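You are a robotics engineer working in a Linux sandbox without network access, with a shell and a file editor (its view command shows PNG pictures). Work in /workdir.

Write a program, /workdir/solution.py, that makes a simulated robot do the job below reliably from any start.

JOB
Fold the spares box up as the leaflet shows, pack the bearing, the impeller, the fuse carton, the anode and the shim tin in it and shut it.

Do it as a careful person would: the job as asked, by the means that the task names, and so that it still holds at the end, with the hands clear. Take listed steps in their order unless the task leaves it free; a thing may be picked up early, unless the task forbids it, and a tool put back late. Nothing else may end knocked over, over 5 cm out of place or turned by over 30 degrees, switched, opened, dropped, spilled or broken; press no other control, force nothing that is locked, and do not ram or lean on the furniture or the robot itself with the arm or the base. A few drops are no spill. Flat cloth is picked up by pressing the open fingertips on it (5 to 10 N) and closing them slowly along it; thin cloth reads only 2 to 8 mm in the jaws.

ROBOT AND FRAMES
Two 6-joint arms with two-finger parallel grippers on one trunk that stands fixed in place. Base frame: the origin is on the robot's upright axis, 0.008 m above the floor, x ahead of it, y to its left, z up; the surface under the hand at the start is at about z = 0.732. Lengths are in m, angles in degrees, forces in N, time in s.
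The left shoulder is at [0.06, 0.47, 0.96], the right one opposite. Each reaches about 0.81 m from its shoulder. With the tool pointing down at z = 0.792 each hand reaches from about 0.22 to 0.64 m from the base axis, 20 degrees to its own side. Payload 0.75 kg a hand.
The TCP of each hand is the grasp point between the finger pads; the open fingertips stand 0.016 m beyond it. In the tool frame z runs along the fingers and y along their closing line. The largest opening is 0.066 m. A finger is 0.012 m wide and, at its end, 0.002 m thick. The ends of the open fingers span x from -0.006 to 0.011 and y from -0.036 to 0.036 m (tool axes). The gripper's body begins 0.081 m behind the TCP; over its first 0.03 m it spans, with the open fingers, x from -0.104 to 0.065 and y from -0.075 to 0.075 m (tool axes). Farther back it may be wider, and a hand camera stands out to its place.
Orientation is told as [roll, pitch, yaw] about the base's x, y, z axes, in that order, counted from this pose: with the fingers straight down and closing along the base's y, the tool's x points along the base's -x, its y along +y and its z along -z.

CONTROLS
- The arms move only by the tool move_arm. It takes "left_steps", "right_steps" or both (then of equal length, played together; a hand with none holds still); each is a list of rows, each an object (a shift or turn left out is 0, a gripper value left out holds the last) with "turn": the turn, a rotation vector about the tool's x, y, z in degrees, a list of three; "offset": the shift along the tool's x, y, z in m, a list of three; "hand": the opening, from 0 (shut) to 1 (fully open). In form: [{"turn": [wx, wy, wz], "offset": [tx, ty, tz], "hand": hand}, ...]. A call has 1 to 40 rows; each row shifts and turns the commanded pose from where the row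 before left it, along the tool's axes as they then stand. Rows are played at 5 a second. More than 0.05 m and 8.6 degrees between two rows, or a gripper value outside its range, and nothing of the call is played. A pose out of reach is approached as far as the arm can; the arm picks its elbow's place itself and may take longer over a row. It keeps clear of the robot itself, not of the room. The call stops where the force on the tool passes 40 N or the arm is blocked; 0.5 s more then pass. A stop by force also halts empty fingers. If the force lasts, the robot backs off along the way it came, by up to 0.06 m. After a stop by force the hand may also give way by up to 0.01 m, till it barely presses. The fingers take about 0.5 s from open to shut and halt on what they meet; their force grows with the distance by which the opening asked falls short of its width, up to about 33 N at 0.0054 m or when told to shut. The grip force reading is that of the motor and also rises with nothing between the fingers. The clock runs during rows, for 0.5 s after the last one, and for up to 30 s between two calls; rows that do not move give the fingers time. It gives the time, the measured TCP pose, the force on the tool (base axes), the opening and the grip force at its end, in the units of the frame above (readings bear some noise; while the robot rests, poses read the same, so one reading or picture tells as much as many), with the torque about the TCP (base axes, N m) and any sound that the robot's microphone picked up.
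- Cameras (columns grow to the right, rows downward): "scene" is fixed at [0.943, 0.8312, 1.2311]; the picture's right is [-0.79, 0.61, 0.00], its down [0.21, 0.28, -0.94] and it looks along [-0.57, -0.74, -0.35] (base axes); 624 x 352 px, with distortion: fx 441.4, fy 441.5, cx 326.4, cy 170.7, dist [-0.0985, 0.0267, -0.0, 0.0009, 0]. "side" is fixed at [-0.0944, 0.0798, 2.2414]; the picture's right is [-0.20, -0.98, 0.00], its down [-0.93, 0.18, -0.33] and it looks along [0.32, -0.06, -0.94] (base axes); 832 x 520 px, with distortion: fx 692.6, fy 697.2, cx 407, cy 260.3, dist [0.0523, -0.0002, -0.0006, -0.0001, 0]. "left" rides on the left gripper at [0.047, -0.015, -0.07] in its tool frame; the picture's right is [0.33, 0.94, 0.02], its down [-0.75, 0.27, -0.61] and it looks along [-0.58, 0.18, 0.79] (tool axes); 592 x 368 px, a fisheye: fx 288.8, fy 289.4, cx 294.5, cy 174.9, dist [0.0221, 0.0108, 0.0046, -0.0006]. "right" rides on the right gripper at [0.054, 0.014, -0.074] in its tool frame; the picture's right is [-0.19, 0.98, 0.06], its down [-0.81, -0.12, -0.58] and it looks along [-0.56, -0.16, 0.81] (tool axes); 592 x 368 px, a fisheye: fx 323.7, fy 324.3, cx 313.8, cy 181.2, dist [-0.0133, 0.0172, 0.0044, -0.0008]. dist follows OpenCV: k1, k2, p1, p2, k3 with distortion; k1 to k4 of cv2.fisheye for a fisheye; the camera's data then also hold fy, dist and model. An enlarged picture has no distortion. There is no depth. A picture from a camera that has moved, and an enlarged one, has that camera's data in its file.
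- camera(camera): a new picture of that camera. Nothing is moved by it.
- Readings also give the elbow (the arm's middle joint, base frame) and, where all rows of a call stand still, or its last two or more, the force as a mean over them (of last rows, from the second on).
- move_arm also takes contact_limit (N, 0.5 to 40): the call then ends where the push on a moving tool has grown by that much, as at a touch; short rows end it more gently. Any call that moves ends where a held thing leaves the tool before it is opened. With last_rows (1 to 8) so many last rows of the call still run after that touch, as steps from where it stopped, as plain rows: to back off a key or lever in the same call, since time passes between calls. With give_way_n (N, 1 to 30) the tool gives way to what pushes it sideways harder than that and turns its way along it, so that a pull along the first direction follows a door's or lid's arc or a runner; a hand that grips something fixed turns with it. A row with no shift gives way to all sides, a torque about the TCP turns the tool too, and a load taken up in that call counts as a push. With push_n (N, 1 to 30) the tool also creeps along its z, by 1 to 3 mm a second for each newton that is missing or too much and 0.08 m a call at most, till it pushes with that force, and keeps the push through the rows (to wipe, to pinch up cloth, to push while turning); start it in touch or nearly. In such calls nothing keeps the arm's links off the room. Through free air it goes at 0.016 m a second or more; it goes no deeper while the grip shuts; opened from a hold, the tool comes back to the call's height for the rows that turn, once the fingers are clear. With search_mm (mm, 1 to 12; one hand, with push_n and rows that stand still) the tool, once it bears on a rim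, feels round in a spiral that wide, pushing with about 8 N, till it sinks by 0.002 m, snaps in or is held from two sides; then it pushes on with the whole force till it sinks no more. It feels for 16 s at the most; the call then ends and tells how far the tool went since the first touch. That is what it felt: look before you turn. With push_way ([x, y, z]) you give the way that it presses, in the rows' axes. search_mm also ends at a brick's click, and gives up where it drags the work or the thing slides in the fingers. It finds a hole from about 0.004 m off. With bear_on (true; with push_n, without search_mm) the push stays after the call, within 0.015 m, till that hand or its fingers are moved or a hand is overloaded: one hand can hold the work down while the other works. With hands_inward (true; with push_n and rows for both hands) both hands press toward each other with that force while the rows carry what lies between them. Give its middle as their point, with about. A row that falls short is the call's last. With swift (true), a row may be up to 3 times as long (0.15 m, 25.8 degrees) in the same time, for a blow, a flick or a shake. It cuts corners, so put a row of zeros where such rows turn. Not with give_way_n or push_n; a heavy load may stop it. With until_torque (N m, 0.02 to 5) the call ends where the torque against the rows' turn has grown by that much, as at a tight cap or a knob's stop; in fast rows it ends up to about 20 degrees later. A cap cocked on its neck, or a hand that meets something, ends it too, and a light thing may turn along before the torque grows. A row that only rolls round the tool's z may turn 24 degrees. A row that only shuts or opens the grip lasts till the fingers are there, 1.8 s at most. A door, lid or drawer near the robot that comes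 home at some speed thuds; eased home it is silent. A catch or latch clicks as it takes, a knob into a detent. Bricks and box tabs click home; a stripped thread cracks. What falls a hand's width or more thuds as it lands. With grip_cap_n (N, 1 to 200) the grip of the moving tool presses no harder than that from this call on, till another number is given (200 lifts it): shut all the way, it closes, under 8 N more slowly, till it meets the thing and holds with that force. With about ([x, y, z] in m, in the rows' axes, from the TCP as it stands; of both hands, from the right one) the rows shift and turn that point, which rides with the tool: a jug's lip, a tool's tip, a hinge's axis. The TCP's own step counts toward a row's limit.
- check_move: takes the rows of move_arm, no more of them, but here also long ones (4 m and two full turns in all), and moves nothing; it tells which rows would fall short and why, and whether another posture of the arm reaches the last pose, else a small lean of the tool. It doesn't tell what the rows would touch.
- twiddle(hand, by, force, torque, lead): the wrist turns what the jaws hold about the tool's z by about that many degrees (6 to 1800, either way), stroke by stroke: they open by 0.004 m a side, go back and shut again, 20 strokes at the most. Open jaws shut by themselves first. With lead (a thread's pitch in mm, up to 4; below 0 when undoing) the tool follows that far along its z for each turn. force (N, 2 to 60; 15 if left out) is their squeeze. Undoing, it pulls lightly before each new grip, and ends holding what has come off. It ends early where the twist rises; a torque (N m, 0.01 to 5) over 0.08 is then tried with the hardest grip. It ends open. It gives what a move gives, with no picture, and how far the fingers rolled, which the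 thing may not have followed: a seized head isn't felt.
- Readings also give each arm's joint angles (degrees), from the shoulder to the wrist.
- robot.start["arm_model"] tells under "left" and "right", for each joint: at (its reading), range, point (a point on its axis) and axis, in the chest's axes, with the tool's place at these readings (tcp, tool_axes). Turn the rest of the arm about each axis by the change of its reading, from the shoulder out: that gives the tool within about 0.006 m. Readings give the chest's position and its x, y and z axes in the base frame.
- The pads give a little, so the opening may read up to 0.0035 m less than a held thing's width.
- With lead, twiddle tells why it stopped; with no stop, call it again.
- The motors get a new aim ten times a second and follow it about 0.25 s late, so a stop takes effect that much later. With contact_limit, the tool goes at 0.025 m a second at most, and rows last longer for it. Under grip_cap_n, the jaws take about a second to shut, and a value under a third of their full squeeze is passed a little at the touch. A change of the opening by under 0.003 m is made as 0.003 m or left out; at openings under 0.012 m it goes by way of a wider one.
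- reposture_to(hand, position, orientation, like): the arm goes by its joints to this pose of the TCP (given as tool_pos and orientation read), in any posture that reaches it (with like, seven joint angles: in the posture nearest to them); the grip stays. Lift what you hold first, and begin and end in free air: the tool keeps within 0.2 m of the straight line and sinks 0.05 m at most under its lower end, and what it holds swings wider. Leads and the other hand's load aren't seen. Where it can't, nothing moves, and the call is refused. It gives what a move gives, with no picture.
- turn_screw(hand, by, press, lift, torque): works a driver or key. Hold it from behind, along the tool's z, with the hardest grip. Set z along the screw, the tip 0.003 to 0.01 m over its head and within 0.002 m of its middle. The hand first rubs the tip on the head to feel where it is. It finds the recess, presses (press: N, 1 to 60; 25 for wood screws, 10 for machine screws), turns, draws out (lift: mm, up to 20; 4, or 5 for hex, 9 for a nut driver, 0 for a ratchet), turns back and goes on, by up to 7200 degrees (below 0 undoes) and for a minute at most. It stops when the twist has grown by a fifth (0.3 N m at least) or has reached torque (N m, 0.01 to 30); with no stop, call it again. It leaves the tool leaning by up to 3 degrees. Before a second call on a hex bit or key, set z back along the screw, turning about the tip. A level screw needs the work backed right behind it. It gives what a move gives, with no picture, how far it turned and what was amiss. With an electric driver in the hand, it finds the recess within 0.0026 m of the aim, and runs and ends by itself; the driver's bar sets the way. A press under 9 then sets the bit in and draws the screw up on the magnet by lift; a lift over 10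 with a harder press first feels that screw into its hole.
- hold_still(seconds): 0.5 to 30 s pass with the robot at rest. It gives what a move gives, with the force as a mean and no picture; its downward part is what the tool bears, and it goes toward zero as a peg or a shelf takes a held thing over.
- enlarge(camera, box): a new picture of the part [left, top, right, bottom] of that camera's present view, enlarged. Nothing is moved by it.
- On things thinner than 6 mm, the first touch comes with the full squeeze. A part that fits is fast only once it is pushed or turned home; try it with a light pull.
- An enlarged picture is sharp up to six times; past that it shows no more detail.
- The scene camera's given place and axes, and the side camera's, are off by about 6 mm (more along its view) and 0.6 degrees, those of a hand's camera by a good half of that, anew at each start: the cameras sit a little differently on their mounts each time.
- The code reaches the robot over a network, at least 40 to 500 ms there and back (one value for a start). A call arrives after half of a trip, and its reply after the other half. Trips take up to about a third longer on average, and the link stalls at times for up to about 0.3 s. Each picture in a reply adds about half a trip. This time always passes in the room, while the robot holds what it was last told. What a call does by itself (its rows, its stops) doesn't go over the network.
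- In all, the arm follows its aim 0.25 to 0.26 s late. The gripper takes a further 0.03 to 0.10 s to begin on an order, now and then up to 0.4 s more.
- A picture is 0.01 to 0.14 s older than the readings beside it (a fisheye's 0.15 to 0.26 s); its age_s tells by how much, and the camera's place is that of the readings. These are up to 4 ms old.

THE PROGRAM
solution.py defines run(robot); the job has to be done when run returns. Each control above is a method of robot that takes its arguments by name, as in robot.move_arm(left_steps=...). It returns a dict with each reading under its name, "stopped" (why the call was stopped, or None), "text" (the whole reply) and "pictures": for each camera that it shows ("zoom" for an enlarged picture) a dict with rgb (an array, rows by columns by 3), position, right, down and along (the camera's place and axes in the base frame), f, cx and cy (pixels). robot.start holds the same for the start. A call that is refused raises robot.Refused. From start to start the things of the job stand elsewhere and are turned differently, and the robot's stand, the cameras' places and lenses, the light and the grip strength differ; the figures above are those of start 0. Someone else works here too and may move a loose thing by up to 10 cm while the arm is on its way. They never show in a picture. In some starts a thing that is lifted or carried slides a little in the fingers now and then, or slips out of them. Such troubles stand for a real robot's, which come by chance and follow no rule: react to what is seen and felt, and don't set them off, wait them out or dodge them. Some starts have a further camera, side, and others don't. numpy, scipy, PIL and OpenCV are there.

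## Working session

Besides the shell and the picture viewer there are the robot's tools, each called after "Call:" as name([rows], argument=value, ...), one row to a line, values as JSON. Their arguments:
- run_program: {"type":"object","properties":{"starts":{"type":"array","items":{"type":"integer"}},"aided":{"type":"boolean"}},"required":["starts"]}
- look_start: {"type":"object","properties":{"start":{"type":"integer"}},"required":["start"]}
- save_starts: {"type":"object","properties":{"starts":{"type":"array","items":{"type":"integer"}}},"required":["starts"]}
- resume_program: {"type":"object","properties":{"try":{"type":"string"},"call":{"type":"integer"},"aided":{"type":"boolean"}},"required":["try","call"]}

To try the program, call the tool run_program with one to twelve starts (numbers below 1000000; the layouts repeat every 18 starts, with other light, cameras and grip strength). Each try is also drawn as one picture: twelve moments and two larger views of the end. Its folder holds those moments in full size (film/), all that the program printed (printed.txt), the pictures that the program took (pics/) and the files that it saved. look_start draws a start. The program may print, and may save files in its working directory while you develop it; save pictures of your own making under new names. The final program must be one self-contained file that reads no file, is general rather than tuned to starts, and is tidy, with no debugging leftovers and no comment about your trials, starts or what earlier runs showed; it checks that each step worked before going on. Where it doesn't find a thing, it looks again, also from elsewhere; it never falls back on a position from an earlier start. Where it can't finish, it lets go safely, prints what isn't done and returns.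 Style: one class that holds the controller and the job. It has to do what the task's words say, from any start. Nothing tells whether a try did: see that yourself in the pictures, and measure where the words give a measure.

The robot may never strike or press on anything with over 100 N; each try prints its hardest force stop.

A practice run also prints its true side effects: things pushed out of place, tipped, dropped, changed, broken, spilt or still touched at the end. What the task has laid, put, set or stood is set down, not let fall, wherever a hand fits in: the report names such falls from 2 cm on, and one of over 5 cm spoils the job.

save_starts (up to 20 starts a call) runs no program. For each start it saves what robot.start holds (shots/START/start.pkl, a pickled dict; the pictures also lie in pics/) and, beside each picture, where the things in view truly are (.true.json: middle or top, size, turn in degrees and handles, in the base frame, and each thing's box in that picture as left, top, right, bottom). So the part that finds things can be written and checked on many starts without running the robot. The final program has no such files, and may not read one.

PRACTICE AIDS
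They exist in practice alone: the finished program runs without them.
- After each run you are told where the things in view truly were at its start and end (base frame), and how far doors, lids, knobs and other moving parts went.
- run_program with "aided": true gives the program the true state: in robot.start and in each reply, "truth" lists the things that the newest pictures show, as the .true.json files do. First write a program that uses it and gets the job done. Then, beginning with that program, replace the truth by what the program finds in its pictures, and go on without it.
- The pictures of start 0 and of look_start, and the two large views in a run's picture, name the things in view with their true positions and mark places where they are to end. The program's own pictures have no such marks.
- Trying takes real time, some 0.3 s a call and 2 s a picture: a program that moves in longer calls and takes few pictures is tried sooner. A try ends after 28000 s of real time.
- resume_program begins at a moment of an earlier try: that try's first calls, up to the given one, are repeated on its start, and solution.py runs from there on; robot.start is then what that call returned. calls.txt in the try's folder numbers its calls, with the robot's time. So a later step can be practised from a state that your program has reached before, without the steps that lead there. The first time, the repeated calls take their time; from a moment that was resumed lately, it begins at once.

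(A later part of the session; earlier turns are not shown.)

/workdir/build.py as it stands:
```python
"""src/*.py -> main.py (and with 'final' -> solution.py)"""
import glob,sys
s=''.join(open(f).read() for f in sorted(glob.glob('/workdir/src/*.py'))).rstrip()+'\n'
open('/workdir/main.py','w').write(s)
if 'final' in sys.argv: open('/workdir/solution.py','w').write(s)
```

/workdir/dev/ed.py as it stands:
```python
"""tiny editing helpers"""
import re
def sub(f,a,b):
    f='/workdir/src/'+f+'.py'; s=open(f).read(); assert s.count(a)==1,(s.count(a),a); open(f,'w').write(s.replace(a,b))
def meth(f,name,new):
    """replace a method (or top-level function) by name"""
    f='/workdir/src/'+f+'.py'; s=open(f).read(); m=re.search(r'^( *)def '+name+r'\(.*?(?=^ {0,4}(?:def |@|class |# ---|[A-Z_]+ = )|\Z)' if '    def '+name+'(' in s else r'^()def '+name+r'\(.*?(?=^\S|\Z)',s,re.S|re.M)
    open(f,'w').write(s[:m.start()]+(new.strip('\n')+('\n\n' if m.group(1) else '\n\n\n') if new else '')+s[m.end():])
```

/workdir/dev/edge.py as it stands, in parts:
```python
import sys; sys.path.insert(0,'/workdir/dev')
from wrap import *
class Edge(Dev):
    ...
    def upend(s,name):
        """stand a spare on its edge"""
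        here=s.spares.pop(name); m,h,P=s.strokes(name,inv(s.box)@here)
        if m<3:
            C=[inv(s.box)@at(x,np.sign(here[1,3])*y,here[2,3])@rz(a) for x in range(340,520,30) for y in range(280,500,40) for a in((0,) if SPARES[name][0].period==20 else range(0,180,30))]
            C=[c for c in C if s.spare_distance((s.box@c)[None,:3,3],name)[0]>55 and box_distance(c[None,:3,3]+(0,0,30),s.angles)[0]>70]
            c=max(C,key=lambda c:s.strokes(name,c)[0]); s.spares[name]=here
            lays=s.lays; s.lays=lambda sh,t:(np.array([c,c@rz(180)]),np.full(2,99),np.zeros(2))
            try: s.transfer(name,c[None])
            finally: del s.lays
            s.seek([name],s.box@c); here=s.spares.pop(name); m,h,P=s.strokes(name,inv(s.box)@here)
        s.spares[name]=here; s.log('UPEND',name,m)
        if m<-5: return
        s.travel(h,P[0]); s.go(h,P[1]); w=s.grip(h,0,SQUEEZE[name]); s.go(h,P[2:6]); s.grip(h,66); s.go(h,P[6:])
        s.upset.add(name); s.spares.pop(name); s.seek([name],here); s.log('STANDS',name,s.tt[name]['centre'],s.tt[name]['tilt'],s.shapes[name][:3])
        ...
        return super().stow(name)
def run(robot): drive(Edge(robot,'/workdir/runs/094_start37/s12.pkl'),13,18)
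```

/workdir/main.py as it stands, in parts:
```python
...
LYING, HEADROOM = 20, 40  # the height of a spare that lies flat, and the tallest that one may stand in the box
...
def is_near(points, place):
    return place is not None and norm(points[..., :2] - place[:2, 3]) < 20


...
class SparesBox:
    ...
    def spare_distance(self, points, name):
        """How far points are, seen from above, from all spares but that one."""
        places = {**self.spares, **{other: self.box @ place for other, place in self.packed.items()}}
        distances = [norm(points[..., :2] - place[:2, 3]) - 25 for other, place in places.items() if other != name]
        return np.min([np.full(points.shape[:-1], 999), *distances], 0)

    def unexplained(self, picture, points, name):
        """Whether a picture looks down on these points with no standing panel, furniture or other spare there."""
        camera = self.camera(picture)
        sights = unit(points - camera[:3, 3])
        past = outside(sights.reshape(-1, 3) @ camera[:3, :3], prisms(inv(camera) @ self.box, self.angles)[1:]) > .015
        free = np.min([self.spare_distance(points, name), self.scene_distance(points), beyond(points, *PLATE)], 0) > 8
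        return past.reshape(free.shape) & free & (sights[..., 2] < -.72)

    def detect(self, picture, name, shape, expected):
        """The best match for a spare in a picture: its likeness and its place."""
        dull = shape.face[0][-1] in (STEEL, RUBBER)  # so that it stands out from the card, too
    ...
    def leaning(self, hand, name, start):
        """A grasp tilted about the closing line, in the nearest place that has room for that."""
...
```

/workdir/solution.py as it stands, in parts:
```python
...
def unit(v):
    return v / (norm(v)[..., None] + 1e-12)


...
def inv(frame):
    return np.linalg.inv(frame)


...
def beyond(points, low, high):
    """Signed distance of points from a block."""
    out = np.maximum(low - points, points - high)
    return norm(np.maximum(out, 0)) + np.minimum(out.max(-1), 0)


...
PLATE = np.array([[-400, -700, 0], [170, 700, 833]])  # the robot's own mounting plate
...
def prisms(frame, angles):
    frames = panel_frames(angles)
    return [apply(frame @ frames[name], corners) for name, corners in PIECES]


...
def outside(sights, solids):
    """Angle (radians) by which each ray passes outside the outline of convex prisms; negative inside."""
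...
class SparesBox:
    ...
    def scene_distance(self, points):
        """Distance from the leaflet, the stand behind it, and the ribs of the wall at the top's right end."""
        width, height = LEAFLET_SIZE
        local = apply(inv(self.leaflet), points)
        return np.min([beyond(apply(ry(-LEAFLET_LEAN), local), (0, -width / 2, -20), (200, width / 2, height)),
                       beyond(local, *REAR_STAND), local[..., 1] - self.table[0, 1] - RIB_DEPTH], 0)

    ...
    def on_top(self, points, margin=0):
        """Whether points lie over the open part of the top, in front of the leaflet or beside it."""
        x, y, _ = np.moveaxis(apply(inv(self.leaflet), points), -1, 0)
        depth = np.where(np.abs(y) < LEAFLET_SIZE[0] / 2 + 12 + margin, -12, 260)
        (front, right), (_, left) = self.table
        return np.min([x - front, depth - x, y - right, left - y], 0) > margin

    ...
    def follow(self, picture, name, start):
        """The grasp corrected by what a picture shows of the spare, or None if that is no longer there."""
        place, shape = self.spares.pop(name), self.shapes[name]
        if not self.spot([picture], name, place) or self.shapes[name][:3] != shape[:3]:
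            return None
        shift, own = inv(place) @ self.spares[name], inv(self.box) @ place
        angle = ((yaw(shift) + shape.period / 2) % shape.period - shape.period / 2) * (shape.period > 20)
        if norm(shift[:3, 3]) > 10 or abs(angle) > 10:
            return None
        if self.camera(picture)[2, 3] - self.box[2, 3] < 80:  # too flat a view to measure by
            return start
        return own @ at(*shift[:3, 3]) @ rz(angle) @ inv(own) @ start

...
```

```bash
cd /workdir && cat > /tmp/e.py <<'E'
import sys; sys.path.insert(0,'/workdir/dev')
from ed import *
sub('e_job','''            return None
        shift, own =''','''            return None
        if shape.height > LYING and is_near(self.spares[name][:3, 3], place):  # a tall shape is better measured from afar
            self.spares[name] = place
        shift, own =''')
meth('d_look','unexplained','''
    def unexplained(self, picture, points, name):
        """Whether a picture looks down on these points with no standing panel, furniture or other spare there."""
        camera = self.camera(picture)
        sights = unit(points - camera[:3, 3])
        behind = points + sights * ((points[..., 2:] - self.box[2, 3] - 15) / np.maximum(-sights[..., 2:], .1))
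        past = outside(sights.reshape(-1, 3) @ camera[:3, :3], prisms(inv(camera) @ self.box, self.angles)[1:]) > .015
        free = np.min([self.spare_distance(behind, name), self.scene_distance(points), beyond(points, *PLATE)], 0) > 8
        return past.reshape(free.shape) & free & self.on_top(behind, 10) & (sights[..., 2] < -.72)
''')
E
python3 /tmp/e.py; python3 build.py; sed -i "s#C=\[c for c in C if s.spare_distance#C=[c for c in C if s.on_top((s.box@c)[:3,3],70) and s.spare_distance#; s#range(340,520,30)#range(340,560,30)#; s#range(280,500,40)#range(240,500,40)#" dev/edge.py; cp dev/edge.py solution.py;  sed -i "s#094_start37/s12.pkl'),13#094_start37/s12.pkl'),15#; s#    done=()#    done=('bearing','impeller')#" solution.py; tail -7 solution.py
```

```text
        s.travel(h,P[0]); s.go(h,P[1]); w=s.grip(h,0,SQUEEZE[name]); s.go(h,P[2:6]); s.grip(h,66); s.go(h,P[6:])
        s.upset.add(name); s.spares.pop(name); s.seek([name],here); s.log('STANDS',name,s.tt[name]['centre'],s.tt[name]['tilt'],s.shapes[name][:3])
    done=('bearing','impeller')
    def stow(s,name):
        if name not in s.done: s.done+=(name,); s.upend(name)
        return super().stow(name)
def run(robot): drive(Edge(robot,'/workdir/runs/094_start37/s12.pkl'),15,18)
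```

Call:
resume_program(try="094_start37", call=440, aided=true)

```text
start 37: the program ran to its end; ended at 1947 s after 196 calls; force stops 0; side effects: none; picture: runs/102_start37/film.png
truly, at the start (base frame, m): spares box middle [0.324, -0.109, 0.733], turned 26.0 degrees; bearing middle [0.451, -0.32, 0.742], turned -23.0 degrees; spares box inside top [0.323, -0.107, 0.735], turned 26.0 degrees; impeller middle [0.601, -0.328, 0.742], turned 121.0 degrees; fuse carton middle [0.415, 0.225, 0.742], turned -125.0 degrees; anode middle [0.569, 0.244, 0.741], turned 123.0 degrees; shim tin middle [0.487, -0.412, 0.742], turned -52.0 degrees; spares box right back ear middle [0.387, 0.039, 0.733], turned to 0.0 degrees (shut 90.0, open 0.0); spares box back wall middle [0.278, -0.013, 0.733], turned to -0.0 degrees (shut 90.0, open 0.0); spares box right lid wing middle [0.333, 0.129, 0.733], turned to 0.0 degrees (shut 90.0, open 0.0); spares box right side middle [0.433, -0.056, 0.733], turned to 0.0 degrees (shut 90.0, open 0.0); spares box lid middle [0.234, 0.078, 0.733], turned to -0.0 degrees (shut 90.0, open 0.0); spares box inner wall middle [0.394, -0.254, 0.733], turned to -0.0 degrees (shut 90.0, open 0.0); spares box wall top middle [0.382, -0.23, 0.733], turned to -0.0 degrees (shut 90.0, open 0.0); spares box front wall middle [0.37, -0.205, 0.733], turned to -0.0 degrees (shut 90.0, open 0.0); spares box left back ear middle [0.169, -0.066, 0.733], turned to 0.0 degrees (shut 90.0, open 0.0)
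truly, at the end (base frame, m): spares box middle [0.387, -0.092, 0.733], turned 2.0 degrees; bearing middle [0.335, -0.127, 0.745], turned -29.0 degrees; spares box inside top [0.387, -0.091, 0.735], turned 2.0 degrees; impeller middle [0.386, -0.091, 0.745], turned -149.0 degrees; fuse carton middle [0.333, -0.058, 0.745], turned 77.0 degrees; anode middle [0.437, -0.063, 0.744], turned -73.0 degrees; shim tin middle [0.436, -0.126, 0.745], turned -58.0 degrees; spares box wall top middle [0.389, -0.171, 0.782], turned to 85.2 degrees (shut 90.0, open 0.0); spares box inner wall middle [0.389, -0.167, 0.759], turned to 94.0 degrees (shut 90.0, open 0.0); spares box front wall middle [0.39, -0.174, 0.758], turned to 89.4 degrees (shut 90.0, open 0.0); spares box right front ear middle [0.457, -0.169, 0.758], turned to 89.6 degrees (shut 90.0, open 0.0); spares box left front ear middle [0.322, -0.173, 0.757], turned to 89.6 degrees (shut 90.0, open 0.0); spares box right side middle [0.484, -0.089, 0.758], turned to 89.8 degrees (shut 90.0, open 0.0); spares box left side middle [0.291, -0.095, 0.758], turned to 90.5 degrees (shut 90.0, open 0.0); spares box right back ear middle [0.454, -0.013, 0.758], turned to 92.9 degrees (shut 90.0, open 0.0); spares box left back ear middle [0.316, -0.015, 0.757], turned to 86.3 degrees (shut 90.0, open 0.0)
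truly, parts that move: spares box right back ear turns from 90 (shut) to 0 (open) degrees: 0 at the start, -11.2 to 172 on the way, 92.9 at the end; spares box back wall turns from 90 (shut) to 0 (open) degrees: -0 at the start, -0.1 to 90.8 on the way, 34.9 at the end; spares box right lid wing turns from 90 (shut) to 0 (open) degrees: 0 at the start, -0.1 to 172 on the way, 95.8 at the end; spares box right side turns from 90 (shut) to 0 (open) degrees: 0 at the start, 0 to 140 on the way, 89.8 at the end; spares box lid turns from 90 (shut) to 0 (open) degrees: -0 at the start, -1.9 to 12.1 on the way, -0.5 at the end; spares box inner wall turns from 90 (shut) to 0 (open) degrees: -0 at the start, -1 to 110.5 on the way, 94 at the end; spares box wall top turns from 90 (shut) to 0 (open) degrees: -0 at the start, -0 to 97.7 on the way, 85.2 at the end; spares box front wall turns from 90 (shut) to 0 (open) degrees: -0 at the start, -0.1 to 91.3 on the way, 89.4 at the end
```

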